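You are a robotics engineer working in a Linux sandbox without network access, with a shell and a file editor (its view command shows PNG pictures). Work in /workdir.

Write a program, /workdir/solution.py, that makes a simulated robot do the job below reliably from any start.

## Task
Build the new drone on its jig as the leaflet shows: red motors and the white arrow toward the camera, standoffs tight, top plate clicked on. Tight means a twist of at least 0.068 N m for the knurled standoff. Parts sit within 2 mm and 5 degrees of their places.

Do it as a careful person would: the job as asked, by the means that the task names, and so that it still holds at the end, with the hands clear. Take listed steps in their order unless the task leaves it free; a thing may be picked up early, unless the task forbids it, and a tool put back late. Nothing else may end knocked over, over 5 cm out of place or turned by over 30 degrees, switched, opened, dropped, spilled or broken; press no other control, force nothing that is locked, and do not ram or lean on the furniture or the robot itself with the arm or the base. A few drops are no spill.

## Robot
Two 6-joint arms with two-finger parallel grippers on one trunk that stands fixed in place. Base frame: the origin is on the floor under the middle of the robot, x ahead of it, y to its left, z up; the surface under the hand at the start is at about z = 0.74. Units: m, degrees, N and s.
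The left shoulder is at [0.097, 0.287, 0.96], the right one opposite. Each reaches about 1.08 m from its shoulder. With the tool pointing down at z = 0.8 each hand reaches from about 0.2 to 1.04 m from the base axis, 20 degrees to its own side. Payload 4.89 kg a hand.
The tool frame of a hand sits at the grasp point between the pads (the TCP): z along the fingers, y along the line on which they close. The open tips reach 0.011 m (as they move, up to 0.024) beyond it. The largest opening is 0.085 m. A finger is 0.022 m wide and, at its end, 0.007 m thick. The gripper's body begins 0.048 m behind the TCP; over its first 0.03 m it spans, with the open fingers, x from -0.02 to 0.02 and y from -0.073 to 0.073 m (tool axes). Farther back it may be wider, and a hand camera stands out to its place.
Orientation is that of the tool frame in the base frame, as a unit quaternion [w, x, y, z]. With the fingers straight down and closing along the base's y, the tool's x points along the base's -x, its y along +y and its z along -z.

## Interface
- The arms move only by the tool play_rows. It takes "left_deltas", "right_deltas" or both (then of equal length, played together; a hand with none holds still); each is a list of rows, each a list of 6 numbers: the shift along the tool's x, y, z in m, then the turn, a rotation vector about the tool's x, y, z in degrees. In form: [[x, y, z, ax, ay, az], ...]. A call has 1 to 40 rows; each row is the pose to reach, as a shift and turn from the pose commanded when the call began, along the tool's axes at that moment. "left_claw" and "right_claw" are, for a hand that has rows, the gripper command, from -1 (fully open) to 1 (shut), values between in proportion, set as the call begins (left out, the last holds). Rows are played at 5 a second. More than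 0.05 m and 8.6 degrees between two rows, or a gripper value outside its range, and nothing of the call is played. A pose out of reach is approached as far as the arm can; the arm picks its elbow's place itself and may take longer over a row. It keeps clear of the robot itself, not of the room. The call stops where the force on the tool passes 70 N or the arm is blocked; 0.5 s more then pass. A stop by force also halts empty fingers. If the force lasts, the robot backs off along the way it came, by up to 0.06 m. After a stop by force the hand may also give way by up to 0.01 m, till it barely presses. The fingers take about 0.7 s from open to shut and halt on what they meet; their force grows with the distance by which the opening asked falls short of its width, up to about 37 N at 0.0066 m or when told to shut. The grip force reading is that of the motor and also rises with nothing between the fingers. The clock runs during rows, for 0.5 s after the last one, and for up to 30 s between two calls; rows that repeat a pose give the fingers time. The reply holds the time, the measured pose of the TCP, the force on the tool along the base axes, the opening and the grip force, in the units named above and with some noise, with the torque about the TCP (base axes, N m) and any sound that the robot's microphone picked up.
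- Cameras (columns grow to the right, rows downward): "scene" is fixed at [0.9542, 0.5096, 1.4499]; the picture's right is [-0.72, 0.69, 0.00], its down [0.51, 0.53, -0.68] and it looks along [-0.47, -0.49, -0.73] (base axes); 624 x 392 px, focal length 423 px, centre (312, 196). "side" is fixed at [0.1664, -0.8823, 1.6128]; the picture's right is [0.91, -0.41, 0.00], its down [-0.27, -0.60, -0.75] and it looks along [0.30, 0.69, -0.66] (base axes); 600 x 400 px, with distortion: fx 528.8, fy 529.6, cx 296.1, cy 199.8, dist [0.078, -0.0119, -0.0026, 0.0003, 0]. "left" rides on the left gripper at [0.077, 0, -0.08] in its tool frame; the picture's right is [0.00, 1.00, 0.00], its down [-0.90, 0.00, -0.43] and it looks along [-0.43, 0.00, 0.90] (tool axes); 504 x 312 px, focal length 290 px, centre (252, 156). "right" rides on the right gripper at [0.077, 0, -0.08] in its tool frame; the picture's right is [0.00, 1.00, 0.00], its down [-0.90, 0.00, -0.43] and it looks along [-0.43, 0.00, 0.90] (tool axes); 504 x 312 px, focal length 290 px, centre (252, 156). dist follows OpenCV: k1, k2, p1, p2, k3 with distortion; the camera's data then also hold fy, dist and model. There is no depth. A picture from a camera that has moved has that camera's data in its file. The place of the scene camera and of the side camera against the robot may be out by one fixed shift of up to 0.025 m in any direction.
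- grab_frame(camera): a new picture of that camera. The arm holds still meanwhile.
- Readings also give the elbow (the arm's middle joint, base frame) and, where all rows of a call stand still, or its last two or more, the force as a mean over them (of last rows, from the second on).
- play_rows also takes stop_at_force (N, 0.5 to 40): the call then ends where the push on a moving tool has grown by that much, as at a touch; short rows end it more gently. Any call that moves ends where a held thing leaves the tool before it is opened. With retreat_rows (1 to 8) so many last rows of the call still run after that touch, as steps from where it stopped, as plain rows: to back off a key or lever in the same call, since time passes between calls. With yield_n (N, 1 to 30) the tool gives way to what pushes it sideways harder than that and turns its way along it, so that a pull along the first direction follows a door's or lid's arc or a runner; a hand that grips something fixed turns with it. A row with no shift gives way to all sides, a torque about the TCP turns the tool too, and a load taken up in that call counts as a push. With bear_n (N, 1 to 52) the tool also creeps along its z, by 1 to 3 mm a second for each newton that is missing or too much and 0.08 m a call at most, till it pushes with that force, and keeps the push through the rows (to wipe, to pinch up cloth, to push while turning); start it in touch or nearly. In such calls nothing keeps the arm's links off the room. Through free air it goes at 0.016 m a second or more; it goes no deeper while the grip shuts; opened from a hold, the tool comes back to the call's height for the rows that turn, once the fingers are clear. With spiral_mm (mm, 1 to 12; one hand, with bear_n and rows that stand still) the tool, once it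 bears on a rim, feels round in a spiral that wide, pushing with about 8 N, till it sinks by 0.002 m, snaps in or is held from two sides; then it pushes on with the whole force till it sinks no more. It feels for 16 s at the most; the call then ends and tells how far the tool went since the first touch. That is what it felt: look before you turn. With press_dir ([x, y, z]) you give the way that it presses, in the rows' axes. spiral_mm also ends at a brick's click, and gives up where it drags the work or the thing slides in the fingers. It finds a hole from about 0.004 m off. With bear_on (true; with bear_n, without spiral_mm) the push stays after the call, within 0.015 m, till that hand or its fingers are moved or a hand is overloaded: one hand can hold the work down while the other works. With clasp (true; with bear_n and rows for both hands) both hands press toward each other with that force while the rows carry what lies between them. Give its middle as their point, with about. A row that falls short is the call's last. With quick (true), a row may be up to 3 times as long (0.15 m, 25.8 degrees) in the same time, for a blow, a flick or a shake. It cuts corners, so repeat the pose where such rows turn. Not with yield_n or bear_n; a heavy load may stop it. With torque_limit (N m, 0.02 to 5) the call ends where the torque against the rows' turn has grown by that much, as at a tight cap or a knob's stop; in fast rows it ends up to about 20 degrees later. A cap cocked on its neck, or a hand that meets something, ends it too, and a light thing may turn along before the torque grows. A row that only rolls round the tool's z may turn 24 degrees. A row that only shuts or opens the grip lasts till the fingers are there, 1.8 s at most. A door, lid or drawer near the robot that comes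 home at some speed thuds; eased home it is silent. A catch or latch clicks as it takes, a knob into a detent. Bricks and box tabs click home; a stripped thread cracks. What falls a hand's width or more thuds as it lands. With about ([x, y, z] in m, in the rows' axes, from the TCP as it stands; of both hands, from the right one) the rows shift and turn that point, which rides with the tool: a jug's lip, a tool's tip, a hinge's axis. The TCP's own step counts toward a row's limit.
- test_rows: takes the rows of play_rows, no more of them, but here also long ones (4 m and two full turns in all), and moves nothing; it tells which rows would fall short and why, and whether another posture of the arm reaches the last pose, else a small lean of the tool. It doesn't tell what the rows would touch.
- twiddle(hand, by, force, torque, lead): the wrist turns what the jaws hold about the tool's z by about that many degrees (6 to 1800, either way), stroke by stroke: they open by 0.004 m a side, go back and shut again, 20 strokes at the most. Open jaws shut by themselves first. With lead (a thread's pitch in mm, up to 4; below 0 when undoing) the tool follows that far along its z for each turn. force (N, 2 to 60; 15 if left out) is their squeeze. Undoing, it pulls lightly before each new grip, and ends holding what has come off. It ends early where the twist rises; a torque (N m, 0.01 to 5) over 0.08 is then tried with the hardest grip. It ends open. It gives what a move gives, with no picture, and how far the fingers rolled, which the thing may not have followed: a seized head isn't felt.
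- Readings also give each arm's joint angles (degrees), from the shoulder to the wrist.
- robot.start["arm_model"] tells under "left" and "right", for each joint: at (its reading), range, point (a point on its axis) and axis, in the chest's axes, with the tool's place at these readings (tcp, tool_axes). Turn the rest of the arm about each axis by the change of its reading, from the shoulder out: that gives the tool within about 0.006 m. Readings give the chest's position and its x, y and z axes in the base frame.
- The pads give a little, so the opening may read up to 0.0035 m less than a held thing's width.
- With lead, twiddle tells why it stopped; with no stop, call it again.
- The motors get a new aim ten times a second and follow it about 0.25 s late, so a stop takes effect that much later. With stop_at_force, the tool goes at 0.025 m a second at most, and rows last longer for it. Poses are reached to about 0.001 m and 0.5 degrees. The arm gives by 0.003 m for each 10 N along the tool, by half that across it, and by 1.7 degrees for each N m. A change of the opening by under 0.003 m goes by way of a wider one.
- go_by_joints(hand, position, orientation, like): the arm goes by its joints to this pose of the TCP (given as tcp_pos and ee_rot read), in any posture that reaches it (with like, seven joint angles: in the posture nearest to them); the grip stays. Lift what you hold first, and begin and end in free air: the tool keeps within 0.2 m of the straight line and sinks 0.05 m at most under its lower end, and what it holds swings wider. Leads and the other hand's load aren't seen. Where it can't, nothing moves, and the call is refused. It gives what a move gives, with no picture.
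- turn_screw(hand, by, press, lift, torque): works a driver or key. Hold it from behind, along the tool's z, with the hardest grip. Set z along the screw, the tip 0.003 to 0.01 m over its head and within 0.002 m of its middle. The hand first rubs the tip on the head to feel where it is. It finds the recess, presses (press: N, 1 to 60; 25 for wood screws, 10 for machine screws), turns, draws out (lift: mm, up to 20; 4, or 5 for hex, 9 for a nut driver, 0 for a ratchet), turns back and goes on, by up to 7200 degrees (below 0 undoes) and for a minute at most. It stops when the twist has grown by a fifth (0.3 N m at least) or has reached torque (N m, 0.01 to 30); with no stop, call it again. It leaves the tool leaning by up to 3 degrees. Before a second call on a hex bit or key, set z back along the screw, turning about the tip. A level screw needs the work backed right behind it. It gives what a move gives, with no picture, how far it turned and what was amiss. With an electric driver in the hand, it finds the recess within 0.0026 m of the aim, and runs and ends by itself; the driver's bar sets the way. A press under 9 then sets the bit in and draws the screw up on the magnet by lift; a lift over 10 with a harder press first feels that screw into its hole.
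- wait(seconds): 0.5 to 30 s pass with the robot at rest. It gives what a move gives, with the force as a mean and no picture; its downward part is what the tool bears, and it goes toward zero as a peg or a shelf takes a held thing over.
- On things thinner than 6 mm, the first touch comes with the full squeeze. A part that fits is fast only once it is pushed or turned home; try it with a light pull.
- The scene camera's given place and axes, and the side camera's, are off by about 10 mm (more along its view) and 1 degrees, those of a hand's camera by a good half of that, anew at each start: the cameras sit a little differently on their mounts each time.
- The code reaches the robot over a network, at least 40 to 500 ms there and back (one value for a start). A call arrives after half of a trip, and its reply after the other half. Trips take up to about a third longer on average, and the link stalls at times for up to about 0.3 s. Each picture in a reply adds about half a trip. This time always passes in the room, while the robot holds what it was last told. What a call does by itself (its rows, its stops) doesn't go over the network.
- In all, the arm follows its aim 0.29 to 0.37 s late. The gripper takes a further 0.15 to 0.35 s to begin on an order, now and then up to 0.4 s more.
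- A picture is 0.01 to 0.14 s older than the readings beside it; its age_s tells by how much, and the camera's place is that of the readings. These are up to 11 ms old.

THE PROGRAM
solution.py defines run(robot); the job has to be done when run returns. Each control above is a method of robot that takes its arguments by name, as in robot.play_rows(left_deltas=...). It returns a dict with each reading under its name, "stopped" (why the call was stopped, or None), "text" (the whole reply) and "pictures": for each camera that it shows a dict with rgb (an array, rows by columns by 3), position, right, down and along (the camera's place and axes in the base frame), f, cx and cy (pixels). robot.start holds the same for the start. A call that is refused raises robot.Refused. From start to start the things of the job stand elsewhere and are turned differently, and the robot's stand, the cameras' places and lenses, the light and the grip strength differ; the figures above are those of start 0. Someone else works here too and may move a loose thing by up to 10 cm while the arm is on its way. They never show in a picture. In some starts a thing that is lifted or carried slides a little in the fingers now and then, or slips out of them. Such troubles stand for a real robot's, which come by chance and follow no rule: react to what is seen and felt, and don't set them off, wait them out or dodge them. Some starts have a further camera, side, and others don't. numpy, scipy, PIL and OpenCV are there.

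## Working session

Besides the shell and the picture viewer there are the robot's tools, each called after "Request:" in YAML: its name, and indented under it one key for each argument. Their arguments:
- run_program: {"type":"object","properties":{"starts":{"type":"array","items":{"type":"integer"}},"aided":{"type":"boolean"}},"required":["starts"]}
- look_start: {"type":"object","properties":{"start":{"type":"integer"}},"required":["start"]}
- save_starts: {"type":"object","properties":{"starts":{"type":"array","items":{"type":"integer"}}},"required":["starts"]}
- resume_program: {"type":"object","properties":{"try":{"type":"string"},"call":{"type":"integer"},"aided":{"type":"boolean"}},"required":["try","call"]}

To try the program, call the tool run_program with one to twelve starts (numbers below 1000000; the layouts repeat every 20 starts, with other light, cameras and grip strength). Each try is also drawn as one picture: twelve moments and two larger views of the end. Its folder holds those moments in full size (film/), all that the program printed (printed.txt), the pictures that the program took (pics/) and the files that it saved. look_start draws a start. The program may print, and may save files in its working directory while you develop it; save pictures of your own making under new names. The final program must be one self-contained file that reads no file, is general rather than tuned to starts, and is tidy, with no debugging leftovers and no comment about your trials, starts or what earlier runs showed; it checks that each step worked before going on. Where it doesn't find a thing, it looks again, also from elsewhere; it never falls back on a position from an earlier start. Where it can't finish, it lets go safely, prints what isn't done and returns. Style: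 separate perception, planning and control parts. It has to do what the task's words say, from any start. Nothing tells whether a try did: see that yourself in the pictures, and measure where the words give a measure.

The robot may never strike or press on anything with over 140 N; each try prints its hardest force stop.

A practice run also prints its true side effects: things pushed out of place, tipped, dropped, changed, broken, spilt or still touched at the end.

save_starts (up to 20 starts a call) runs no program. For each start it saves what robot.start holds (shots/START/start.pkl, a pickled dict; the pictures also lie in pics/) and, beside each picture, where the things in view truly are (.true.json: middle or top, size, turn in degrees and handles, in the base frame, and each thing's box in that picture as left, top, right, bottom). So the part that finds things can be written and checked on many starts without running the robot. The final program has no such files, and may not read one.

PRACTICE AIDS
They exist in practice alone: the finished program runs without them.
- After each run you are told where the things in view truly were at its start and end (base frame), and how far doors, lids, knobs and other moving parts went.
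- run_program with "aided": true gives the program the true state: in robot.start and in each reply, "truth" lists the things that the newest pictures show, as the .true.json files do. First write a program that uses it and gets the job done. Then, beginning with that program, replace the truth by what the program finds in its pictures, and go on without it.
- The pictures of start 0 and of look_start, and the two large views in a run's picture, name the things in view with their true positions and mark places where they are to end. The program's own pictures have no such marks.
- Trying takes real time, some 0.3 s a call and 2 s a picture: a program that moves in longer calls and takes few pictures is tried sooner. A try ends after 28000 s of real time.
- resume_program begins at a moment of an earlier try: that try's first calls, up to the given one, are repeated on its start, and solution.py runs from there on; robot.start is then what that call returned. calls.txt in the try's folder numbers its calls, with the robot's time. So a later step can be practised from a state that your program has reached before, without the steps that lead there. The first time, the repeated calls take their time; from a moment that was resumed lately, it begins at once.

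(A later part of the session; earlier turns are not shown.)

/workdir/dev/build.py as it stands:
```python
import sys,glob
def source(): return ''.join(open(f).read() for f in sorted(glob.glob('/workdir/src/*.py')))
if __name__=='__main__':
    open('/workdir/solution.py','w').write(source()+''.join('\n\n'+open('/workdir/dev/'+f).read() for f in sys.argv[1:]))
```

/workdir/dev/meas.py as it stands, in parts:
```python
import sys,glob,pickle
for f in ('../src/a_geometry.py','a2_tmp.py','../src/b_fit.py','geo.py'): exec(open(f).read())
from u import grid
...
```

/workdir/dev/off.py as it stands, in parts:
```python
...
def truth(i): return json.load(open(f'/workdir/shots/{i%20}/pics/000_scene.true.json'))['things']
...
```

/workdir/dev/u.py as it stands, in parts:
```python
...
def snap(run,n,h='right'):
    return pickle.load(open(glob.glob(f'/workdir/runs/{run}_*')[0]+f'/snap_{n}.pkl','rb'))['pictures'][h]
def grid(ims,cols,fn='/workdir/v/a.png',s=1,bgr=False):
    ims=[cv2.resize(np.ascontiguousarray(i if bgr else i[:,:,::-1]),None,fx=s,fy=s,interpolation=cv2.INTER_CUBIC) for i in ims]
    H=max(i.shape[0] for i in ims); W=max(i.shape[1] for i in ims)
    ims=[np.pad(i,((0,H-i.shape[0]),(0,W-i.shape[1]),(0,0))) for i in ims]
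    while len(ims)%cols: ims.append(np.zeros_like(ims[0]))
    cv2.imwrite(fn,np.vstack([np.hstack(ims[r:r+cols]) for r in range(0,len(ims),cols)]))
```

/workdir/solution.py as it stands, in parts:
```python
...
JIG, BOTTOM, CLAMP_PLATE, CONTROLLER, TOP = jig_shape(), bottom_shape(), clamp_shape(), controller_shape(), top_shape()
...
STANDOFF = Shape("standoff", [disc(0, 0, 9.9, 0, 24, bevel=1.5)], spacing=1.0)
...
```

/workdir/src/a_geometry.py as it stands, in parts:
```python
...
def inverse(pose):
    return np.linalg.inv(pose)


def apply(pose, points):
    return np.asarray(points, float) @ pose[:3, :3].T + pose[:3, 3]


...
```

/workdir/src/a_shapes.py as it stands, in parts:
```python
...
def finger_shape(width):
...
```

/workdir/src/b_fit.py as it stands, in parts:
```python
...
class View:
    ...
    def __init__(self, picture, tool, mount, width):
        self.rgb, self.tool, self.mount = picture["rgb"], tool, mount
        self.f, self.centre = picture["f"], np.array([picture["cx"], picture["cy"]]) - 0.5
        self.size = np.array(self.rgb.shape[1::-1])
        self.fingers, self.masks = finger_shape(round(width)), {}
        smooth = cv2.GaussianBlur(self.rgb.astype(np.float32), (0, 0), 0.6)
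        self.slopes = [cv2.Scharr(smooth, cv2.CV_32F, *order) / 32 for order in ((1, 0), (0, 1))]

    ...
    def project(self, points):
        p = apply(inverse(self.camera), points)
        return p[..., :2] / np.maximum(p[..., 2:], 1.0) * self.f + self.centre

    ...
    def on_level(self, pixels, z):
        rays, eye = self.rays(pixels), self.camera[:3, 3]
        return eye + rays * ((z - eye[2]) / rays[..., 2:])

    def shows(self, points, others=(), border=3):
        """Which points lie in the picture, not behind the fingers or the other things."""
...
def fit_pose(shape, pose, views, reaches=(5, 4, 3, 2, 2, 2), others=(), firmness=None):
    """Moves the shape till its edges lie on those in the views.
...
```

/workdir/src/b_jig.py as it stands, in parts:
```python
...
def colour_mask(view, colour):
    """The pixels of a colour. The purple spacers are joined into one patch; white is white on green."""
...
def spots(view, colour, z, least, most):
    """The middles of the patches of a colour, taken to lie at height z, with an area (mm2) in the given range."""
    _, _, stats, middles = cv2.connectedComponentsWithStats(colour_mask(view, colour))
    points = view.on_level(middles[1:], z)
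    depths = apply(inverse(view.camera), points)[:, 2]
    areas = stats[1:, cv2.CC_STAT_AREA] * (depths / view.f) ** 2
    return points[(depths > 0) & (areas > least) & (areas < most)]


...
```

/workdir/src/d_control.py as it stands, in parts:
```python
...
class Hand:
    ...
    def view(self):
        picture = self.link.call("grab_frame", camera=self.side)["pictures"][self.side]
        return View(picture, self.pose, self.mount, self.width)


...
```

```bash
cd /workdir; cat src/b_parts.py src/c_kin.py src/d_control.py
```

```text
class Kind:
    """How a sort of thing is told: a coloured patch on it, and the turn after which it looks the same."""

    def __init__(self, shape, count, colour, anchor, areas, period):
        self.shape, self.count, self.colour, self.areas, self.period = shape, count, colour, areas, period
        self.anchor = np.array(anchor, float)

    def turns(self, leaning):
        leans = [(p, r) for p in range(-24, 25, 8) for r in range(-24, 25, 8) if 0 < np.hypot(p, r) < 28] if leaning else [(0, 0)]
        return Rotation.from_euler("ZYX", [(yaw, *lean) for yaw in range(0, self.period, 4) for lean in leans], degrees=True).as_matrix()


KINDS = {kind.shape: kind for kind in (
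    Kind(CAMERA_BOX, 0, "orange", (0, 0, 17), (1500, 5000), 90),
    Kind(TOP, 1, "lime", (0, 0, 20), (300, 1500), 180),
    Kind(BOTTOM, 1, "lime", (-56.5, 0, 19), (200, 1300), 360),
    Kind(RED_ARM, 2, "red", (MOTOR, 0, 18), (250, 1500), 360),
    Kind(BLUE_ARM, 2, "blue", (MOTOR, 0, 18), (250, 1500), 360),
    Kind(CLAMP_PLATE, 1, "purple", (0, 0, 3), (1200, 4000), 90),
    Kind(CONTROLLER, 1, "white", (-0.5, 0, 10.6), (85, 260), 360),
    Kind(STANDOFF, 4, "brass", (0, 0, 12), (35, 450), 360))}


def anchors(kind, views, table):
    """Where the kind's coloured patches are, best first, by crossing the lines of sight of several views."""
    height = table + kind.anchor[2]
    sights = [(view, point, unit(point - view.camera[:3, 3])) for view in views
              for point in spots(view, kind.colour, height, *kind.areas)]
    found = []
    for view, point, ray in sights:
        options = point + np.arange(-7, 40, 1.5)[:, None] * ray / ray[2]
        support = -0.004 * np.abs(options[:, 2] - height)
        for other in views:
            misses = [np.linalg.norm(np.cross(options - p, r), axis=1) for v, p, r in sights if v is other and v is not view]
            if misses:
                support += robust(np.min(misses, axis=0), 5)
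        found.append((support.max(), options[support.argmax()]))
    kept = []
    for _, point in sorted(found, key=lambda entry: -entry[0]):
        if all(np.linalg.norm(point - other) > 7 for other in kept):
            kept.append(point)
    return kept


def best_views(point, views, count=3):
    """The views that show the point nearest and most centrally."""
    def rank(view):
        return np.linalg.norm(point - view.camera[:3, 3]) * (1 + np.abs(view.project(point) - view.centre).max() / 400)
    return sorted((view for view in views if view.shows(point[None], border=8)[0]), key=rank)[:count]


def likely_poses(kind, turns, anchor, views, table):
    """The best two of the poses that put the kind's patch at the anchor, by a quick look at the top edges."""
    places = anchor - turns @ kind.anchor
    rims = kind.shape.rows[kind.shape.rows[:, 5] > 0.5]
    rims = rims[::max(1, len(rims) // 90)]
    points = (rims[:, :3] + rims[:, 6:9] * rims[:, 9:10]) @ turns.transpose(0, 2, 1) + places[:, None]
    tangents = np.cross(UP, rims[:, 6:9]) @ turns.transpose(0, 2, 1)
    total, seen = np.zeros(len(turns)), np.zeros(len(turns))
    for view in views:
        pixels = view.project(points)
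        along = view.project(points + tangents) - pixels
        sector = np.round(np.arctan2(-along[..., 0], along[..., 1]) * 8 / np.pi).astype(int) % 8
        inside = ((pixels > 0) & (pixels < view.size - 1)).all(-1)
        column, row = np.moveaxis(np.round(np.where(inside[..., None], pixels, 0)).astype(int), -1, 0)
        total += (view.edge_maps[sector, row, column] * inside).sum(1) / 255
        seen += inside.sum(1)
    scores = total / (seen + 20) - 0.02 * np.maximum(table - 3 - points[..., 2].min(1), 0)
    poses = []
    for index in np.argsort(-scores)[:60]:
        pose = frame(places[index])
        pose[:3, :3] = turns[index]
        if scores[index] > 0.3 and len(poses) < 2 and all(gap(pose, other)[1] > 13 for other in poses):
            poses.append(pose)
    return poses


def first_guesses(kind, anchor, views, table, fixed):
    """Poses worth trying for a patch: level ones first, then leaning or lying ones."""
    if kind.shape is STANDOFF:
        ground = np.r_[anchor[:2], support_height(anchor, fixed, table)]
        yield frame(ground)
        lying = [frame(ground + UP * 5, yaw, 90) @ frame(-kind.anchor) for yaw in range(0, 180, 15)]
        yield max(lying, key=lambda pose: agreement(STANDOFF, pose, views)[0])
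    else:
        for leaning in (False, True):
            yield from likely_poses(kind, kind.turns(leaning), anchor, views, table)


def refine(shape, pose, views, reaches, others=()):
    """fit_pose for a part at rest. A standoff is too small to show a lean."""
    if shape is STANDOFF:
        return fit_pose(shape, pose, views, reaches, others, (9, 9, 0.1, 0.01, 0.01, 15 if tilt_of(pose) > 45 else 0.01))
    return fit_pose(shape, pose, views, reaches, others, (9, 9, 4, 5, 5, 9))


def thing_at(kind, anchor, views, table, fixed):
    """The thing of this kind that best explains an anchor, or None."""
    views, best = best_views(anchor, views), None
    for pose in first_guesses(kind, anchor, views, table, fixed) if views else ():
        thing = Thing(kind.shape, refine(kind.shape, pose, views, (5, 3, 2, 2), fixed))
        thing.score, count = agreement(kind.shape, thing.pose, views, fixed)
        resting = -4 < apply(thing.pose, kind.shape.skin)[:, 2].min() - table < 28
        if count > 25 and resting and np.linalg.norm(apply(thing.pose, kind.anchor) - anchor) < 14:
            best = thing if thing.score > (best.score if best else 0.45) else best
        if best and best.score > 0.76:
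            break
    return best


def find_things(kinds, views, table, fixed, known):
    """Things of these kinds other than the fixed and the known ones, the clearest first."""
    def unclaimed(point, things):
        return all(thing.distance(point) > 3 for thing in things)

    found, kept = [], []
    for kind in kinds:
        for anchor in anchors(kind, views, table):
            solid = [thing for thing in fixed if kind.shape is not STANDOFF or thing.shape.name == "leaflet"]
            if all(thing.distance(anchor) > 1 for thing in solid) and unclaimed(anchor, known + [t for t in found if t.score > 0.6]):
                found += filter(None, [thing_at(kind, anchor, views, table, fixed)])
    for thing in sorted(found, key=lambda t: -t.score + 0.3 * (t.shape is STANDOFF)):
        if unclaimed(apply(thing.pose, KINDS[thing.shape].anchor), kept):
            kept.append(thing)
    return kept


# ======================================================================================
# Planning
# ======================================================================================
DOWN = frame(pitch=180)


class Kinematics:
    """An arm's joints, from the model that the robot gives."""

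    def __init__(self, model, readings, tool):
        chest, axes = np.array(readings["chest position"]), np.array(readings["chest axes"])
        used = np.linalg.norm(model["axis"], axis=1) > 0.5
        self.rest, self.limits = np.array(model["at"])[used], np.array(model["range"])[used]
        self.points = (np.array(model["point"])[used] @ axes + chest) * 1000
        self.axes = unit(np.array(model["axis"])[used] @ axes)
        self.tool = tool

    def forward(self, joints):
        """The tool's pose, and a point and the direction of each joint's axis."""
        chain, points, axes = np.eye(4), [], []
        for point, axis, change in zip(self.points, self.axes, np.radians(joints - self.rest)):
            points.append(apply(chain, point))
            axes.append(chain[:3, :3] @ axis)
            step = np.eye(4)
            step[:3, :3] = cv2.Rodrigues(axis * change)[0]
            step[:3, 3] = point - step[:3, :3] @ point
            chain = chain @ step
        return chain @ self.tool, np.array(points), np.array(axes)

    def solve(self, pose, margin=0.0):
        """The joint angles that reach the pose in the arm's usual posture, or None."""
        def bearing(tool):
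            return np.degrees(np.arctan2(*(tool[:2, 3] - self.points[0, :2])[::-1]))

        joints, swing = self.rest.copy(), wrap(bearing(pose) - bearing(self.tool))
        joints[0] += swing * self.axes[0, 2]
        joints[-1] += wrap(yaw_of(pose) - yaw_of(self.tool) - swing) * self.axes[-1, 2]
        for _ in range(25):
            tool, points, axes = self.forward(joints)
            error = np.r_[(pose - tool)[:3, 3] / 300, cv2.Rodrigues(pose[:3, :3] @ tool[:3, :3].T)[0].ravel()]
            if np.abs(error).max() < 1e-4:
                joints[-1] = wrap(joints[-1])
                inside = (joints > self.limits[:, 0] + margin) & (joints < self.limits[:, 1] - margin)
                return joints if inside.all() else None
            slopes = np.c_[np.cross(axes, tool[:3, 3] - points) / 300, axes].T
            step = np.linalg.solve(slopes.T @ slopes + 1e-5 * np.eye(6), slopes.T @ error)
            joints += np.degrees(step * min(1, 0.4 / np.abs(step).max()))
        return None

    def path(self, waypoints, step):
        """Rows along straight lines between the waypoints, within the limits of one row."""
        poses = []
        for a, b in zip(waypoints, waypoints[1:]):
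            start, end = self.solve(a, -3), self.solve(b, -3)
            if start is None or end is None:
                raise Trouble("a pose is out of the arm's reach")
            shares = np.linspace(0, 1, 13)
            turning = [a] + [self.forward(start + (end - start) * share)[0] for share in shares[1:-1]] + [b]
            turn = max(gap(p, q)[1] for p, q in zip(turning, turning[1:])) * 12
            count = int(max(1, np.ceil(gap(a, b)[0] / step), np.ceil(turn / 8.3)))
            for share in np.arange(1, count + 1) / count:
                pose = self.forward(start + (end - start) * share)[0] if share < 1 else b.copy()
                pose[:3, 3] = a[:3, 3] + (b - a)[:3, 3] * share
                poses.append(pose)
        return poses


def looking_at(point, distance, yaw, slant, mount=NOMINAL_MOUNT):
    """The tool pose whose camera sees the point from this distance, slant degrees off plumb."""
    tool = frame(yaw=yaw) @ frame(pitch=25.5 - slant) @ DOWN
    camera = tool @ mount
    return shifted(tool, np.asarray(point) - distance * camera[:3, 2] - camera[:3, 3])


# ======================================================================================
# Control
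# ======================================================================================
class Trouble(Exception):
    """A step did not go as planned."""


class Link:
    """The robot's calls, and the newest readings."""

    def __init__(self, robot):
        self.robot, self.readings = robot, robot.start

    def call(self, name, **arguments):
        try:
            reply = getattr(self.robot, name)(**arguments)
        except self.robot.Refused as refusal:
            raise Trouble(f"{name} was refused: {refusal}")
        if "time" in reply:
            self.readings = reply
        return reply


class Hand:
    """One arm with its gripper and camera."""

    def __init__(self, link, side):
        self.link, self.side = link, side
        self.arm = Kinematics(link.readings["arm_model"][side], link.readings, self.pose)
        self.mount = Mount()
        self.aim = self.pose

    def reading(self, name):
        return np.array(self.link.readings[f"{self.side}_{name}"], float)

    @property
    def pose(self):
        pose = frame(self.reading("tcp_pos") * 1000)
        pose[:3, :3] = Rotation.from_quat(np.roll(self.reading("ee_rot"), -1)).as_matrix()
        return pose

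    @property
    def width(self):
        return float(self.reading("width")) * 1000

    def play(self, poses, opening=None, **options):
        """Leads the tool through the poses. Returns the reply of the last call made."""
        if opening is not None:
            options[f"{self.side}_claw"] = claw_command(opening)
        while True:
            steps = [inverse(self.aim) @ pose for pose in poses[:40]]
            turns = [turn_of(step) for step in steps]
            count = next((k for k, turn in enumerate(turns) if np.linalg.norm(turn) > 165), len(steps))
            rows = [[*(step[:3, 3] / 1000), *turn] for step, turn in zip(steps[:count], turns)]
            reply = self.link.call("play_rows", **{f"{self.side}_deltas": np.round(rows, 6).tolist()}, **options)
            self.aim, poses = self.pose if reply["stopped"] else poses[count - 1], poses[count:]
            if reply["stopped"] or not poses:
                return reply

    def travel(self, waypoints, opening=None, settle=0, step=45):
        """Goes through free air along straight lines, turning the way that the wrist's range allows."""
        poses = self.arm.path([self.aim] + list(waypoints), step)
        reply = self.play(poses + poses[-1:] * settle, opening)
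        if reply["stopped"] or gap(self.pose, poses[-1])[0] > 4:
            self.aim = self.pose
            raise Trouble(f"the {self.side} hand stopped on its way: {reply['stopped'] or 'out of reach'}")

    def view(self):
        picture = self.link.call("grab_frame", camera=self.side)["pictures"][self.side]
        return View(picture, self.pose, self.mount, self.width)


def claw_command(opening):
    return float(np.clip(1 - opening / 42.5, -1, 1))
```

```bash
cd /workdir; for f in dev/off.py dev/t6.py dev/x_common.py dev/x_survey.py dev/u.py dev/a2_tmp.py dev/x_small.py dev/gf.py; do echo "### $f"; cat $f; done; ls runs runs/008_start4 | head -60; cat shots/0/*.true.json | head -50; ls shots/0 shots/0/pics
```

```text
### dev/off.py
import sys,glob,pickle,json,time
sys.path.insert(0,'/workdir/dev')
import build
exec(build.source())
from u import grid
np.set_printoptions(suppress=True,linewidth=200)
def ps(T): return str(np.round(T[:3,3],2))+str(np.round(Rotation.from_matrix(T[:3,:3]).as_euler('ZYX',degrees=True),2))
def truth(i): return json.load(open(f'/workdir/shots/{i%20}/pics/000_scene.true.json'))['things']
def survey(i):
    f=sorted(glob.glob(f'/workdir/runs/*_start{i}/survey.pkl'))
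    if not f: return None
    _,J,out=pickle.load(open(f[-1],'rb')); m={'left':Mount(),'right':Mount()}; V=[]
    for side,tag,rgb,tool,T,w in out:
        v=View(dict(rgb=rgb,f=289.5,cx=252.,cy=156.),tool,m[side],w); v.tag,v.side=tag,side; V.append(v)
    return frame(J),m,V
def overlay(items,v,s=3,pad=12,crop=True):
    im=cv2.resize((255*(v.rgb/255.)**0.8).astype('uint8'),None,fx=s,fy=s,interpolation=cv2.INTER_CUBIC); P=[]
    for shape,pose in items:
        i,w,px,n,t=visible_edges(shape,pose,v); P.append(px)
        for q in px: cv2.circle(im,tuple(np.round(((q+.5)*s-.5)*16).astype(int)),12,(255,0,255),-1,cv2.LINE_AA,4)
    if not crop: return im
    px=np.vstack(P)
    if not len(px): return im[:10,:10]
    a=(np.maximum(px.min(0)-pad,0)*s).astype(int); b=((px.max(0)+pad)*s).astype(int)
    return im[a[1]:b[1],a[0]:b[0]]
def calibrated(i):
    J,m,V=survey(i); k,mp=pickle.load(open('/workdir/dev/cal.pkl','rb'))[i]
    for s in m: m[s].pose=mp[s]
    for s in m: balance_colours(k,[v for v in V if v.side==s and v.tag=='cal'])
    return k,V
HAVE=[i for i in range(20) if glob.glob(f'/workdir/runs/*_start{i}/survey.pkl')]
def crop(v,p,r=45,s=2):
    c=v.project(np.array(p,float)); return cv2.resize(cv2.getRectSubPix(np.ascontiguousarray(v.rgb),(2*r,2*r),tuple(map(float,c))),None,fx=s,fy=s,interpolation=cv2.INTER_CUBIC)
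### dev/t6.py
from off import *
CEN={'bottom plate':((0,0,12),90),'red motor arm':((68,0,20),0),'blue motor arm':((68,0,20),0),'clamp plate':((0,0,7.5),0),'flight controller':((0,0,5.5),90),'top plate':((0,0,11.5),90),'standoff':((0,0,12),0),'camera box':((0,0,10),0)}
for i in map(int,sys.argv[1:]) if sys.argv[1:] else HAVE:
    J,V=calibrated(i); V=[v for v in V if v.tag=='survey']; t0=time.time()
    fixed=[Thing(JIG,J)]+find_holders(J,V)+find_slopes(V,J[2,3])
    F=find_things(KINDS.values(),V,J[2,3],fixed,[]); T=truth(i); line=[]; used=set()
    for t in F:
        p=t.pose; name=t.shape.name; c,dy=CEN[name]; c=apply(p,c)
        d,j=min([(np.linalg.norm(np.array(t['centre'])*1000-c),j) for j,t in enumerate(T) if name in t['name']]+[(999,0)])
        per=KINDS[t.shape].period; e=(yaw_of(p)-T[j]['yaw']-dy+per/2)%per-per/2
        if t.shape is STANDOFF: e=0
        ok=d<3 and abs(e)<3 and abs(tilt_of(p)-T[j]['tilt'])<3
        if ok: used.add(j)
        line.append('%s%.2f'%(name[:3],t.score)+('' if ok else '!(d%.0f,y%.0f,t%.0f/%d)'%(d,e,tilt_of(p),T[j]['tilt'])))
    print(i,'%.0fs'%(time.time()-t0),' '.join(line),'MISSING',[t['name'] for j,t in enumerate(T) if j not in used and any(n in t['name'] for n in CEN)],flush=True)
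    pickle.dump([(t.score,t.shape.name,t.pose) for t in F],open(f'/tmp/found{i}.pkl','wb'))
### dev/x_common.py
import pickle, json, time, os
def layout_of(robot):
    for i in range(20):
        t=json.load(open(f'/workdir/shots/{i}/pics/000_scene.true.json'))['things']
        s=pickle.load(open(f'/workdir/shots/{i}/start.pkl','rb'))
        if np.linalg.norm(np.array(s['left_tcp_pos'])-robot.start['left_tcp_pos'])<0.002: return i,t
def ps(T): return str(np.round(T[:3,3],2))+str(np.round(Rotation.from_matrix(T[:3,:3]).as_euler('ZYX',degrees=True),2))
### dev/x_survey.py
def run(robot):
    t0=time.time()
    i,truth=layout_of(robot)
    J=np.array([x for x in truth if x['name']=='camera box'][0]['centre'])*1000+[90,-375,-10]
    link=Link(robot); L,R=Hand(link,'left'),Hand(link,'right'); out=[]
    def shot(h,T,tag):
        h.travel([T],settle=2); v=h.view(); out.append((h.side,tag,v.rgb,v.tool,T,h.width))
    L.travel([frame((400,520,1050))@DOWN])
    shot(R,looking_at([600,-50,740],440,0,15),'first')
    for x in (-200,-70,60,): shot(R,looking_at(J+[x,-200,0],310,0,15),'survey')
    shot(R,looking_at(J+[170,-200,0],330,0,25),'survey')
    shot(R,looking_at(J+[150,20,0],330,0,25),'survey')
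    shot(R,looking_at(J+[-70,20,0],310,0,15),'survey')
    shot(R,looking_at(J+[-200,20,0],310,0,15),'survey')
    for yaw,slant in ((-70,40),(0,0),(0,50),(80,40),(160,20)): shot(R,looking_at(J+[0,0,15],240,yaw,slant),'cal')
    R.travel([frame((400,-520,1050))@DOWN])
    for x in (-200,-70,60,): shot(L,looking_at(J+[x,250,0],310,0,15),'survey')
    shot(L,looking_at(J+[170,250,0],330,0,25),'survey')
    for yaw,slant in ((70,40),(0,0),(0,50),(-80,40),(-160,20)):
        T=looking_at(J+[0,0,15],240,yaw,slant)
        if L.arm.solve(T,5) is None: print('unreachable',yaw,slant); continue
        shot(L,T,'cal')
    pickle.dump((i,J,out),open('survey.pkl','wb'))
    pass
### dev/u.py
import pickle,cv2,numpy as np,glob,json
def snap(run,n,h='right'):
    return pickle.load(open(glob.glob(f'/workdir/runs/{run}_*')[0]+f'/snap_{n}.pkl','rb'))['pictures'][h]
def grid(ims,cols,fn='/workdir/v/a.png',s=1,bgr=False):
    ims=[cv2.resize(np.ascontiguousarray(i if bgr else i[:,:,::-1]),None,fx=s,fy=s,interpolation=cv2.INTER_CUBIC) for i in ims]
    H=max(i.shape[0] for i in ims); W=max(i.shape[1] for i in ims)
    ims=[np.pad(i,((0,H-i.shape[0]),(0,W-i.shape[1]),(0,0))) for i in ims]
    while len(ims)%cols: ims.append(np.zeros_like(ims[0]))
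    cv2.imwrite(fn,np.vstack([np.hstack(ims[r:r+cols]) for r in range(0,len(ims),cols)]))
### dev/a2_tmp.py
NOMINAL_MOUNT = np.array([[0, -0.9023, -0.431, 77], [1, 0, 0, 0], [0, -0.431, 0.9023, -80], [0, 0, 0, 1.0]])
NOMINAL_MOUNT = screw(NOMINAL_MOUNT[:3,3],turn_of(NOMINAL_MOUNT))
def tip_reach(width):
    return 11 - 44 + np.sqrt(57.5 ** 2 - (width / 2 - 5.7) ** 2)
def gripper_shape(width):
    tip=tip_reach(width); B=[]
    for s in (-1,1):
        B+=[Block(0,s*(width/2+3.7),22,7.5,tip-38,tip,edges=''),Block(0,s*(width/2+10),17,7,tip-38,tip-5,edges=''),Block(0,s*(width/2+14),39,34,tip-60,tip-37,edges='')]
    return Shape('gripper',B)
### dev/x_small.py
def run(robot):
    i,truth=layout_of(robot)
    J=np.array([x for x in truth if x['name']=='camera box'][0]['centre'])*1000+[90,-375,-10]
    link=Link(robot); L,R=Hand(link,'left'),Hand(link,'right')
    f=open('log.txt','w'); rng=np.random.default_rng(0)
    def rep(tag,h=R):
        d=h.pose[:3,3]-h.aim[:3,3]; a=turn_of(h.pose@inverse(h.aim))
        print('%-8s'%tag,'t=%.1f'%link.readings['time'],np.round(d,1),np.round(a,1),file=f,flush=True)
    def go(T,tail):
        poses=R.arm.path([R.aim,T],45); R.play(poses+tail)
    L.travel([frame((400,520,1050))@DOWN])
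    go(looking_at([600,-50,740],440,0,15),[]); rep('first')
    for x in (-200,-70,60,):
        T=looking_at(J+[x,-200,0],310,0,15); go(T,[T,T]); rep('long')
        for k in range(3): R.play([raised(R.aim,0.02)]); rep(' tiny')
    def rnd(): return frame(J+[rng.uniform(-100,50),rng.uniform(-200,50),rng.uniform(120,200)],rng.uniform(-60,60))@DOWN
    for k in range(5):
        T=rnd(); go(raised(T,0.3),[raised(T,0.2),raised(T,0.1),T]); rep('tail')
    for k in range(5):
        T=rnd(); go(T,[]); rep('plain')
        q=Rotation.from_matrix(T[:3,:3]).as_quat()
        r=link.call('go_by_joints',hand='right',position=list(T[:3,3]/1000+[0.0003,0,0]),orientation=list(np.roll(q,1))); R.aim=shifted(T,(0.3,0,0)); rep(' joints')
        R.play([R.aim]); rep(' same')
    for k in range(2):
        T=rnd(); go(T,[T]); rep('plain')
        for j in range(5): R.play([raised(R.aim,-2)],stop_at_force=5); rep(' saf')
        for j in range(3): R.play([raised(R.aim,-2)],yield_n=5); rep(' yield')
        for j in range(3): R.play([R.aim],bear_n=2); rep(' bear'); 
        print(link.readings['text'][-300:],link.readings['stopped'],file=f)
        R.aim=R.pose
### dev/gf.py
from off import *
exec(open('geo.py').read())
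def geofit(build,P,sets,free,reaches=(3,2,2,2),cal=False,flat=True,fixz=False):
    """sets: [pose, views]. Schur complement over the sets."""
    P=dict(P); nf=len(free)
    for reach in reaches:
        sh=build(P); dsh=[build({**P,k:P[k]+1e-4}) for k in free]; blocks=[]
        for pose,views in sets:
            mounts=list({id(v.mount):v.mount for v in views}.values()) if cal else []
            R,O,W=[],[],[]; n=6+6*len(mounts)
            for v in views:
                idx,world,gain,off,w=edge_equations(sh,pose,v,reach)
                if not len(idx): continue
                r=np.zeros((len(idx),n+nf)); r[:,:6]=pose_rows(world,gain,pose[:3,3])
                if cal:
                    c=v.camera; q=-pose_rows(world,gain,c[:3,3]); f=6+6*mounts.index(v.mount); r[:,f:f+6]=np.c_[q[:,:3]@c[:3,:3],q[:,3:]@c[:3,:3]]
                eye=apply(inverse(pose),v.camera[:3,3])
                for k,d in enumerate(dsh):
                    if len(d.rows)==len(sh.rows): r[:,n+k]=dot(apply(pose,d.edges_from(eye)[0][idx])-world,gain)/1e-4
                R.append(r);O.append(off);W.append(w)
            R,O,W=map(np.concatenate,(R,O,W))
            d=np.r_[.01,.01,1e6 if fixz else .01,[1e6 if flat else .01]*2,.01,[.01]*(n-6)]
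            blocks.append([R,O,W,n,d,np.zeros(n+nf),mounts])
        for sc in (reach/2,reach/3,reach/3):
            S=np.eye(nf)*1.0; g=np.zeros(nf); keep=[]
            for R,O,W,n,d,x,_ in blocks:
                A=R.T*(W*robust(O-R@x,sc)); H=A@R; b=A@O; Hi=np.linalg.inv(H[:n,:n]+np.diag(d))
                S+=H[n:,n:]-H[n:,:n]@Hi@H[:n,n:]; g+=b[n:]-H[n:,:n]@Hi@b[:n]; keep.append((H,b,Hi))
            y=np.linalg.solve(S,g)
            for B,(H,b,Hi) in zip(blocks,keep): n=B[3]; B[5]=np.r_[Hi@(b[:n]-H[:n,n:]@y),y]
        for s,B in zip(sets,blocks):
            x=B[5]; s[0]=shifted(turned_about(s[0],s[0][:3,3],x[3:6]),x[:3])
            for j,m in enumerate(B[6]): m.pose=m.pose@screw(x[6+6*j:9+6*j],x[9+6*j:12+6*j])
        for k,nm in enumerate(free): P[nm]+=np.clip(y[k],-1,1)
    sd=np.sqrt(np.diag(np.linalg.inv(S)))
    print(' '.join('%s=%.2f(%.2f)'%(n,P[n],sd[k]) for k,n in enumerate(free)))
    return P
runs:
002_start3
003_start3
004_start17
005_start0
005_start1
005_start2
005_start3
006_start0
007_start0
008_start10
008_start11
008_start12
008_start13
008_start14
008_start15
008_start4
008_start5
008_start6
008_start7
008_start8
008_start9
009_start14

runs/008_start4:
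calls.txt
film.png
printed.txt
solution.py
survey.pkl
shots/0:
pics
start.pkl

shots/0/pics:
000_left.json
000_left.png
000_left.true.json
000_right.json
000_right.png
000_right.true.json
000_scene.json
000_scene.png
000_scene.true.json
000_side.json
000_side.png
000_side.true.jsoncat: 'shots/0/*.true.json': No such file or directory
```

View /workdir/start0/pics/000_scene.png

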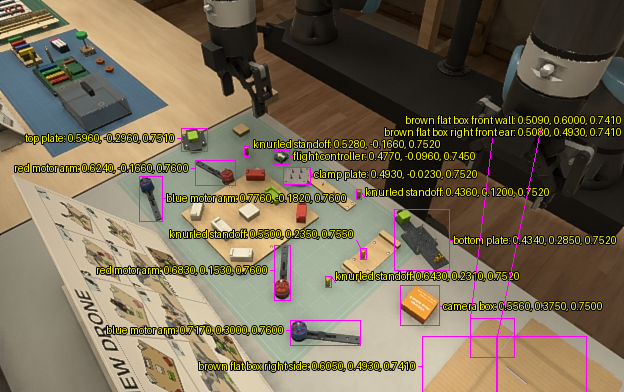

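```bash
cd /workdir/dev; cat > t8.py <<'E'
from off import *
N={'bottom plate':'B','red motor arm':'R','blue motor arm':'U','clamp plate':'C','flight controller':'F','top plate':'T','standoff':'s'}
for i in range(20):
    T=truth(i); J=np.array([x for x in T if x['name']=='camera box'][0]['centre'])*1000+[90,-375,-10]
    out=[]
    for k,n in N.items():
        for t in T:
            if k in t['name']:
                c=np.array(t['centre'])*1000-J
                out.append('%s(%d,%d,%d%s%s)'%(n,*c,'' if n=='s' else ' y%d'%t['yaw'],' t%d'%t['tilt'] if t.get('tilt',0)>1 else ''))
    print(i,'J(%d,%d)'%tuple(J[:2]),' '.join(out))
E
python3 t8.py; ls ../runs/003_start3 ../runs/004_start17 | head -30; ls ../v
```

```text
0 J(646,0) B(-212,285,12 y-16) R(-22,-166,20 y101) R(37,153,20 y46) U(71,300,20 y-50) U(130,-182,20 y-106) C(-153,-23,12 y-142 t8) F(-169,-96,5 y7) T(-50,-296,11 y-24) s(-118,-166,12) s(-210,120,12) s(-96,235,15) s(-3,231,12)
1 J(546,-50) B(-210,201,12 y-3) R(152,-321,20 y87) R(98,206,20 y-87) U(-181,391,20 y-110) U(79,-228,20 y-112) C(-130,-279,14 y127 t14) F(138,-90,5 y-68) T(-93,-169,11 y156) s(70,321,12) s(-138,-48,12) s(-201,-48,12)
2 J(696,-50) B(-172,235,24 y-116 t10) R(-98,-306,20 y137) R(119,210,20 y-75) U(11,217,20 y-95) U(34,-228,20 y-105) C(-211,-222,7 y-89) F(-128,-52,5 y-80) T(-81,-150,11 y-132) s(-174,-100,12) s(-54,277,12) s(-89,129,12) s(-39,189,12)
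3 J(646,0) B(-149,255,23 y83 t6) R(48,-230,20 y169) R(88,228,20 y15) U(35,381,20 y-76) U(47,-287,20 y0) C(-33,41,15 y139) F(-190,-135,5 y162) T(-84,-175,11 y-74) s(-231,19,12) s(-135,-42,12) s(-45,130,12) s(100,-153,12)
4 J(596,0) B(-155,220,23 y-180 t18) R(105,-186,20 y-79) R(48,351,20 y143) U(-53,152,20 y-159) U(126,-30,20 y-85) C(-216,-55,7 y-123) F(-160,-184,5 y-154) T(-58,-193,11 y-82) s(-150,-111,12) s(142,58,12) s(-22,277,12) s(41,-268,12)
5 J(696,-150) B(-143,262,22 y104 t6) R(132,-171,20 y-98) R(78,363,20 y77) U(49,239,20 y-168) U(-169,-181,20 y-172) C(-6,-62,15 y-61) F(-227,-286,5 y43) T(-52,-257,11 y-174) s(29,-129,12) s(-63,-158,12) s(126,156,12) s(88,51,20)
6 J(696,-100) B(-4,145,17 y-176 t4) R(10,-321,20 y58) R(144,21,20 y57) U(110,298,20 y-84) U(137,-223,20 y-94) C(33,-52,15 y144) F(16,-131,5 y111) T(-92,-183,11 y-167) s(-162,-97,12) s(-134,-66,12) s(-113,-271,12) s(-133,-26,12)
7 J(646,0) B(-221,289,12 y13) R(-1,-233,20 y-102) R(208,267,20 y137) U(132,-39,20 y-74) U(106,-221,20 y88) C(-23,-119,13 y147 t9) F(-67,-261,5 y54) T(-205,-196,11 y108) s(48,69,20) s(-107,149,12) s(41,31,20) s(-14,215,12)
8 J(596,50) B(-137,269,22 y89 t5) R(91,-141,20 y-126) R(138,125,20 y88) U(-26,127,20 y1) U(173,-234,20 y-2) C(-201,-120,7 y-93) F(-136,86,5 y-156) T(-63,-248,11 y27) s(-48,3,20) s(-63,-34,20) s(74,220,12) s(-219,20,12)
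9 J(646,-100) B(-149,255,23 y58 t7) R(-112,-301,20 y111) R(111,291,20 y-97) U(141,153,20 y88) U(52,-165,20 y8) C(137,-292,7 y-143) F(-139,152,5 y4) T(-148,-105,11 y132) s(55,246,12) s(55,204,12) s(-117,-31,5 t90) s(150,36,12)
10 J(646,50) B(-61,217,24 y33 t10) R(27,-194,20 y-85) R(131,-19,20 y106) U(-222,137,20 y86) U(120,-213,20 y-105) C(-160,-245,19 y-90) F(-199,-273,5 y-170) T(-154,-129,11 y-13) s(-145,181,12) s(-214,-43,12) s(-86,-290,12) s(123,124,12)
11 J(696,0) B(-156,-36,18 y-86 t6) R(19,-178,20 y83) R(108,293,20 y-126) U(84,173,20 y29) U(139,-171,20 y79) C(-171,-152,7 y-165) F(-87,-273,5 y25) T(-64,-150,11 y178) s(-1,24,20) s(-162,-209,12) s(-150,299,12) s(138,30,12)
12 J(646,-50) B(-172,206,20 y-109 t18) R(-122,-119,20 y162) R(84,357,20 y162) U(15,147,20 y-151) U(63,-215,20 y52) C(-141,-231,19 y-29 t19) F(-171,-32,5 y-167) T(-35,-243,11 y174) s(11,296,12) s(-231,-234,12) s(37,-11,20) s(116,160,12)
13 J(696,-50) B(99,304,12 y95) R(-162,-158,20 y-155) R(133,54,20 y81) U(-209,215,20 y-78) U(126,-193,20 y89) C(-174,-62,7 y108) F(-37,-266,5 y35) T(42,-181,11 y-110) s(106,192,12) s(-25,204,12) s(-139,184,12) s(147,-112,12)
14 J(646,50) B(-146,265,22 y116 t8) R(11,-163,20 y82) R(85,330,20 y-172) U(48,194,20 y138) U(-167,-119,20 y-119) C(-70,-188,7 y-172) F(-58,-123,5 y35) T(105,-210,11 y12) s(137,23,12) s(-99,118,5 t90) s(-132,-11,12) s(132,-52,12)
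15 J(646,-50) B(-212,172,15 y-172 t6) R(30,-209,20 y-90) R(178,289,20 y173) U(62,176,20 y50) U(118,-215,20 y-65) C(-169,21,20 y-82 t25) F(-210,-106,5 y52) T(-46,-154,11 y177) s(-64,-38,20) s(-115,-120,12) s(140,-47,12) s(-166,-85,12)
16 J(646,50) B(-152,144,20 y171 t14) R(-48,-123,20 y2) R(116,213,20 y94) U(-231,-34,20 y-93) U(144,-149,20 y94) C(-153,-32,11 y143 t8) F(-105,-234,5 y-1) T(40,-233,11 y175) s(88,-35,20) s(-25,316,12) s(-41,187,12) s(122,-46,12)
17 J(546,0) B(-165,271,25 y64 t8) R(-198,-236,20 y68) R(-5,261,20 y69) U(159,335,20 y-122) U(151,-86,20 y-100) C(-208,-122,7 y75) F(-92,-137,5 y80) T(-7,-227,11 y-143) s(-4,-134,12) s(-213,73,12) s(-63,38,20) s(-102,149,12)
18 J(646,-100) B(-187,267,21 y175 t14) R(4,-145,20 y-145) R(122,117,20 y-84) U(18,249,20 y-111) U(115,-212,20 y-69) C(-137,-169,7 y-103) F(-216,208,5 y146) T(-53,-284,11 y-136) s(129,-34,12) s(-203,-121,12) s(-69,28,20) s(-208,-68,12)
19 J(546,0) B(-212,227,12 y-177) R(-26,-228,20 y-179) R(-77,149,20 y31) U(175,337,20 y-105) U(44,212,20 y108) C(-185,-129,18 y18) T(103,-143,12 y-146) s(-152,-56,12) s(-127,69,12) s(-228,32,12) s(-117,-287,12)
../runs/003_start3:
calls.txt
film.png
printed.txt
snap_arm0.pkl
snap_arm1.pkl
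snap_arm2.pkl
snap_arm3.pkl
snap_arm4.pkl
snap_arm5.pkl
snap_arm6.pkl
snap_bp0.pkl
snap_bp1.pkl
snap_bp2.pkl
snap_bp3.pkl
snap_bp4.pkl
snap_bp5.pkl
snap_bp6.pkl
snap_cp0.pkl
snap_cp1.pkl
snap_cp2.pkl
snap_cp3.pkl
snap_cp4.pkl
snap_cp5.pkl
snap_cp6.pkl
snap_fc0.pkl
snap_fc1.pkl
snap_fc2.pkl
snap_fc3.pkl
snap_fc4.pkl
a.png
b.png
c.png
left0.png
left1.png
left2.png
right0.png
right1.png
right2.png
scene0.png
scene1.png
scene2.png
side0.png
side1.png
side2.png
```

```bash
cd /workdir/dev; ls ../runs/003_start3 | tr '\n' ' '; python3 -c "
from u import *
ims=[snap('003',n)['rgb'] for n in ['bp1','arm1','cp1','fc1']]
import glob
print(glob.glob('/workdir/runs/004_start17/*'))
for n in ['tp1','so1','top1','st1','jig1']:
    try: ims.append(snap('003',n)['rgb'])
    except Exception as e: pass
grid(ims[:6],3,s=1)
"
```

```text
calls.txt film.png printed.txt snap_arm0.pkl snap_arm1.pkl snap_arm2.pkl snap_arm3.pkl snap_arm4.pkl snap_arm5.pkl snap_arm6.pkl snap_bp0.pkl snap_bp1.pkl snap_bp2.pkl snap_bp3.pkl snap_bp4.pkl snap_bp5.pkl snap_bp6.pkl snap_cp0.pkl snap_cp1.pkl snap_cp2.pkl snap_cp3.pkl snap_cp4.pkl snap_cp5.pkl snap_cp6.pkl snap_fc0.pkl snap_fc1.pkl snap_fc2.pkl snap_fc3.pkl snap_fc4.pkl snap_fc5.pkl snap_fc6.pkl snap_jig0.pkl snap_jig1.pkl snap_jig2.pkl snap_jig3.pkl snap_jig4.pkl snap_jig5.pkl snap_jig6.pkl snap_ks0.pkl snap_ks1.pkl snap_ks2.pkl snap_ks3.pkl snap_ks4.pkl snap_ks5.pkl snap_ks6.pkl snap_l0.pkl snap_l1.pkl snap_l2.pkl snap_l3.pkl snap_tp0.pkl snap_tp1.pkl snap_tp2.pkl snap_tp3.pkl snap_tp4.pkl snap_tp5.pkl snap_tp6.pkl solution.py ['/workdir/runs/004_start17/snap_fc1.pkl', '/workdir/runs/004_start17/snap_jig1.pkl', '/workdir/runs/004_start17/snap_g4.pkl', '/workdir/runs/004_start17/snap_arm5.pkl', '/workdir/runs/004_start17/snap_cp3.pkl', '/workdir/runs/004_start17/snap_jig2.pkl',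 '/workdir/runs/004_start17/snap_ks0.pkl', '/workdir/runs/004_start17/snap_jig3.pkl', '/workdir/runs/004_start17/snap_jig0.pkl', '/workdir/runs/004_start17/calls.txt', '/workdir/runs/004_start17/snap_arm4.pkl', '/workdir/runs/004_start17/snap_fc3.pkl', '/workdir/runs/004_start17/solution.py', '/workdir/runs/004_start17/snap_arm2.pkl', '/workdir/runs/004_start17/snap_bp1.pkl', '/workdir/runs/004_start17/snap_ks1.pkl', '/workdir/runs/004_start17/snap_jig4.pkl', '/workdir/runs/004_start17/snap_arm0.pkl', '/workdir/runs/004_start17/snap_cp2.pkl', '/workdir/runs/004_start17/snap_bp3.pkl', '/workdir/runs/004_start17/snap_jig9.pkl', '/workdir/runs/004_start17/snap_tp3.pkl', '/workdir/runs/004_start17/snap_jig5.pkl', '/workdir/runs/004_start17/snap_cp5.pkl', '/workdir/runs/004_start17/snap_ks6.pkl', '/workdir/runs/004_start17/snap_tp5.pkl', '/workdir/runs/004_start17/snap_cp1.pkl', '/workdir/runs/004_start17/snap_fc2.pkl', '/workdir/runs/004_start17/snap_tp2.pkl', '/workdir/runs/004_start17/snap_tp4.pkl', '/workdir/runs/004_start17/snap_arm1.pkl', '/workdir/runs/004_start17/snap_bp2.pkl', '/workdir/runs/004_start17/snap_jig6.pkl', '/workdir/runs/004_start17/snap_g3.pkl', '/workdir/runs/004_start17/snap_ks4.pkl', '/workdir/runs/004_start17/snap_fc5.pkl', '/workdir/runs/004_start17/snap_bp6.pkl', '/workdir/runs/004_start17/snap_cp6.pkl', '/workdir/runs/004_start17/snap_ks2.pkl', '/workdir/runs/004_start17/snap_tp1.pkl', '/workdir/runs/004_start17/snap_g0.pkl', '/workdir/runs/004_start17/snap_ks5.pkl', '/workdir/runs/004_start17/printed.txt', '/workdir/runs/004_start17/snap_tp6.pkl', '/workdir/runs/004_start17/snap_bp0.pkl', '/workdir/runs/004_start17/snap_arm3.pkl', '/workdir/runs/004_start17/snap_tp0.pkl', '/workdir/runs/004_start17/snap_ks3.pkl', '/workdir/runs/004_start17/snap_g2.pkl',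 '/workdir/runs/004_start17/snap_fc0.pkl', '/workdir/runs/004_start17/snap_fc6.pkl', '/workdir/runs/004_start17/snap_cp4.pkl', '/workdir/runs/004_start17/snap_arm6.pkl', '/workdir/runs/004_start17/snap_g1.pkl', '/workdir/runs/004_start17/snap_bp5.pkl', '/workdir/runs/004_start17/snap_g5.pkl', '/workdir/runs/004_start17/snap_jig7.pkl', '/workdir/runs/004_start17/snap_fc4.pkl', '/workdir/runs/004_start17/film.png', '/workdir/runs/004_start17/snap_jig8.pkl', '/workdir/runs/004_start17/snap_bp4.pkl', '/workdir/runs/004_start17/snap_cp0.pkl']
```

View /workdir/v/a.png

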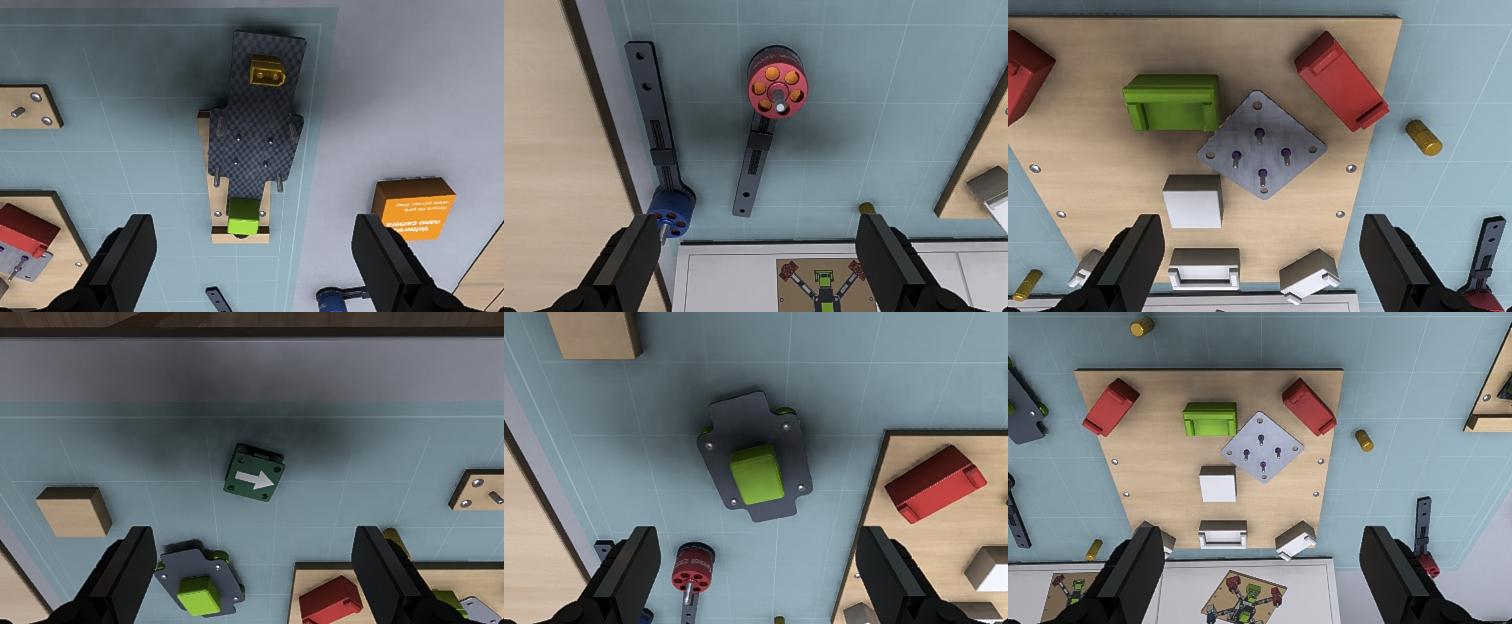

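```bash
cd /workdir; python3 - <<'E'
import re
p='src/b_jig.py'; s=open(p).read()
s=s.replace('''    """The middles of the patches of a colour, taken to lie at height z, with an area (mm2) in the given range."""
    _, _, stats, middles = cv2.connectedComponentsWithStats(colour_mask(view, colour))
    points = view.on_level(middles[1:], z)
    depths = apply(inverse(view.camera), points)[:, 2]
    areas = stats[1:, cv2.CC_STAT_AREA] * (depths / view.f) ** 2
    return points[(depths > 0) & (areas > least) & (areas < most)]
''','''    """The middles of the whole patches of a colour, taken to lie at height z, with an area (mm2) in the given range."""
    _, _, stats, middles = cv2.connectedComponentsWithStats(colour_mask(view, colour))
    points = view.on_level(middles[1:], z)
    depths = apply(inverse(view.camera), points)[:, 2]
    areas = stats[1:, cv2.CC_STAT_AREA] * (depths / view.f) ** 2
    whole = ((stats[1:, :2] > 0) & (stats[1:, :2] + stats[1:, 2:4] < view.size)).all(1)
    return points[whole & (depths > 0) & (areas > least) & (areas < most)]
''')
s=s.replace('''    for view in views:
        view.jig_hint = fit_pose(JIG, jig, [view], (14, 10, 7, 5, 3), firmness=(20, 20, 20, 1, 1, 2))
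''','''    hints = [fit_pose(JIG, jig, [view], (14, 10, 7, 5, 3), firmness=(20, 20, 20, 1, 1, 2)) for view in views]
''').replace('''        for view in views:
            seen = jig if reach else view.jig_hint
''','''        for view, hint in zip(views, hints):
            seen = jig if reach else hint
''')
open(p,'w').write(s)
p='src/b_fit.py'; s=open(p).read()
s=s.replace("self.fingers, self.masks = finger_shape(round(width)), {}","self.fingers = finger_shape(round(width))")
open(p,'w').write(s)
p='src/b_parts.py'; s=open(p).read()
s=s.replace('''def thing_at(kind''','''def brass_share(pose, views):
    """How much of a standoff's length at this pose has its colour."""
    axis = apply(pose, [(0, 0, z) for z in range(3, 22, 2)])
    shown = [(view, np.round(view.project(axis[view.shows(axis)])).astype(int)) for view in views]
    return np.concatenate([colour_mask(view, "brass")[p[:, 1], p[:, 0]] for view, p in shown] + [[0]]).mean()


def thing_at(kind''')
s=s.replace('''        resting = -4 <''','''        if kind.shape is STANDOFF:
            thing.score *= min(1, brass_share(thing.pose, views) / 0.6)
        resting = -4 <''')
open(p,'w').write(s)
E
cd dev; (OMP_NUM_THREADS=1 python3 t6.py 0 1 2 3 4 5 6 > /tmp/a.txt & OMP_NUM_THREADS=1 python3 t6.py 7 8 9 11 12 13 15 > /tmp/b.txt; wait); cat /tmp/a.txt /tmp/b.txt
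```

```text
0 8s cam0.94 fli0.82 cla0.81 blu0.81 red0.79 red0.79 bot0.73 top0.72 sta0.92 sta0.80 sta0.76 sta0.72 MISSING ['blue motor arm']
1 7s cam0.92 blu0.88 cla0.83 red0.82 red0.81 fli0.75 blu0.75 bot0.74 top0.73 sta0.87 sta0.81!(d152,y0,t0/0) sta0.77 sta0.76 MISSING []
2 8s cam0.90 cla0.85 fli0.85 red0.84 red0.83 top0.78 blu0.77 blu0.71 sta0.93 sta0.91 sta0.74 sta0.48 MISSING ['bottom plate']
3 7s cam0.92 blu0.84 fli0.83 cla0.82 blu0.79 red0.78 red0.76 top0.75 bot0.65 sta0.91 sta0.84 sta0.83 sta0.81 MISSING []
4 9s cam0.92 blu0.85 blu0.84 fli0.84 red0.81 cla0.81 top0.74 bot0.74 red0.73 sta0.85 sta0.80 sta0.70 sta0.57 MISSING []
5 8s cam0.91 fli0.88 red0.85 blu0.82 red0.82 blu0.81 cla0.79 top0.76 bot0.70 sta0.92 sta0.87 sta0.82 sta0.82 MISSING []
6 8s cam0.92 fli0.83 blu0.82 blu0.81 red0.80 red0.78 cla0.77 top0.76 bot0.67 sta0.87 sta0.87 sta0.84 sta0.79 MISSING []
7 7s cam0.93 red0.81 blu0.81 cla0.81 fli0.76 blu0.75 top0.73 bot0.73 red0.73 sta0.88 sta0.81 sta0.80 sta0.74 MISSING []
8 9s cam0.88 red0.86 cla0.82 blu0.82 fli0.81 red0.79 blu0.79 top0.72 bot0.70 sta0.90 sta0.89 sta0.78 sta0.77 MISSING []
9 9s cam0.94 fli0.83 blu0.81 red0.81 cla0.80 red0.78 blu0.75 top0.74 bot0.71 sta0.88 sta0.84 fli0.51!(d146,y-131,t9/0) sta0.77 sta0.75 MISSING []
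11 9s cam0.92 cla0.88 fli0.85 blu0.83 blu0.80 red0.79 red0.76 top0.73 bot0.62!(d4,y-1,t2/6) sta0.85 sta0.79 sta0.79 sta0.60 MISSING ['bottom plate']
12 8s cam0.94 red0.86 fli0.86 blu0.84 red0.83 cla0.82 blu0.77 bot0.74 top0.74 sta0.93 sta0.85 sta0.84 sta0.60 MISSING []
13 8s cam0.89 red0.81 cla0.79 fli0.76 blu0.75 blu0.74 red0.74 bot0.68 top0.65 sta0.88 sta0.81 sta0.80 sta0.74 MISSING []
15 9s cam0.89 fli0.87 red0.82 cla0.79 red0.76 blu0.76 blu0.75 top0.72 bot0.70 sta0.94 sta0.91 sta0.90 sta0.85 MISSING []
```

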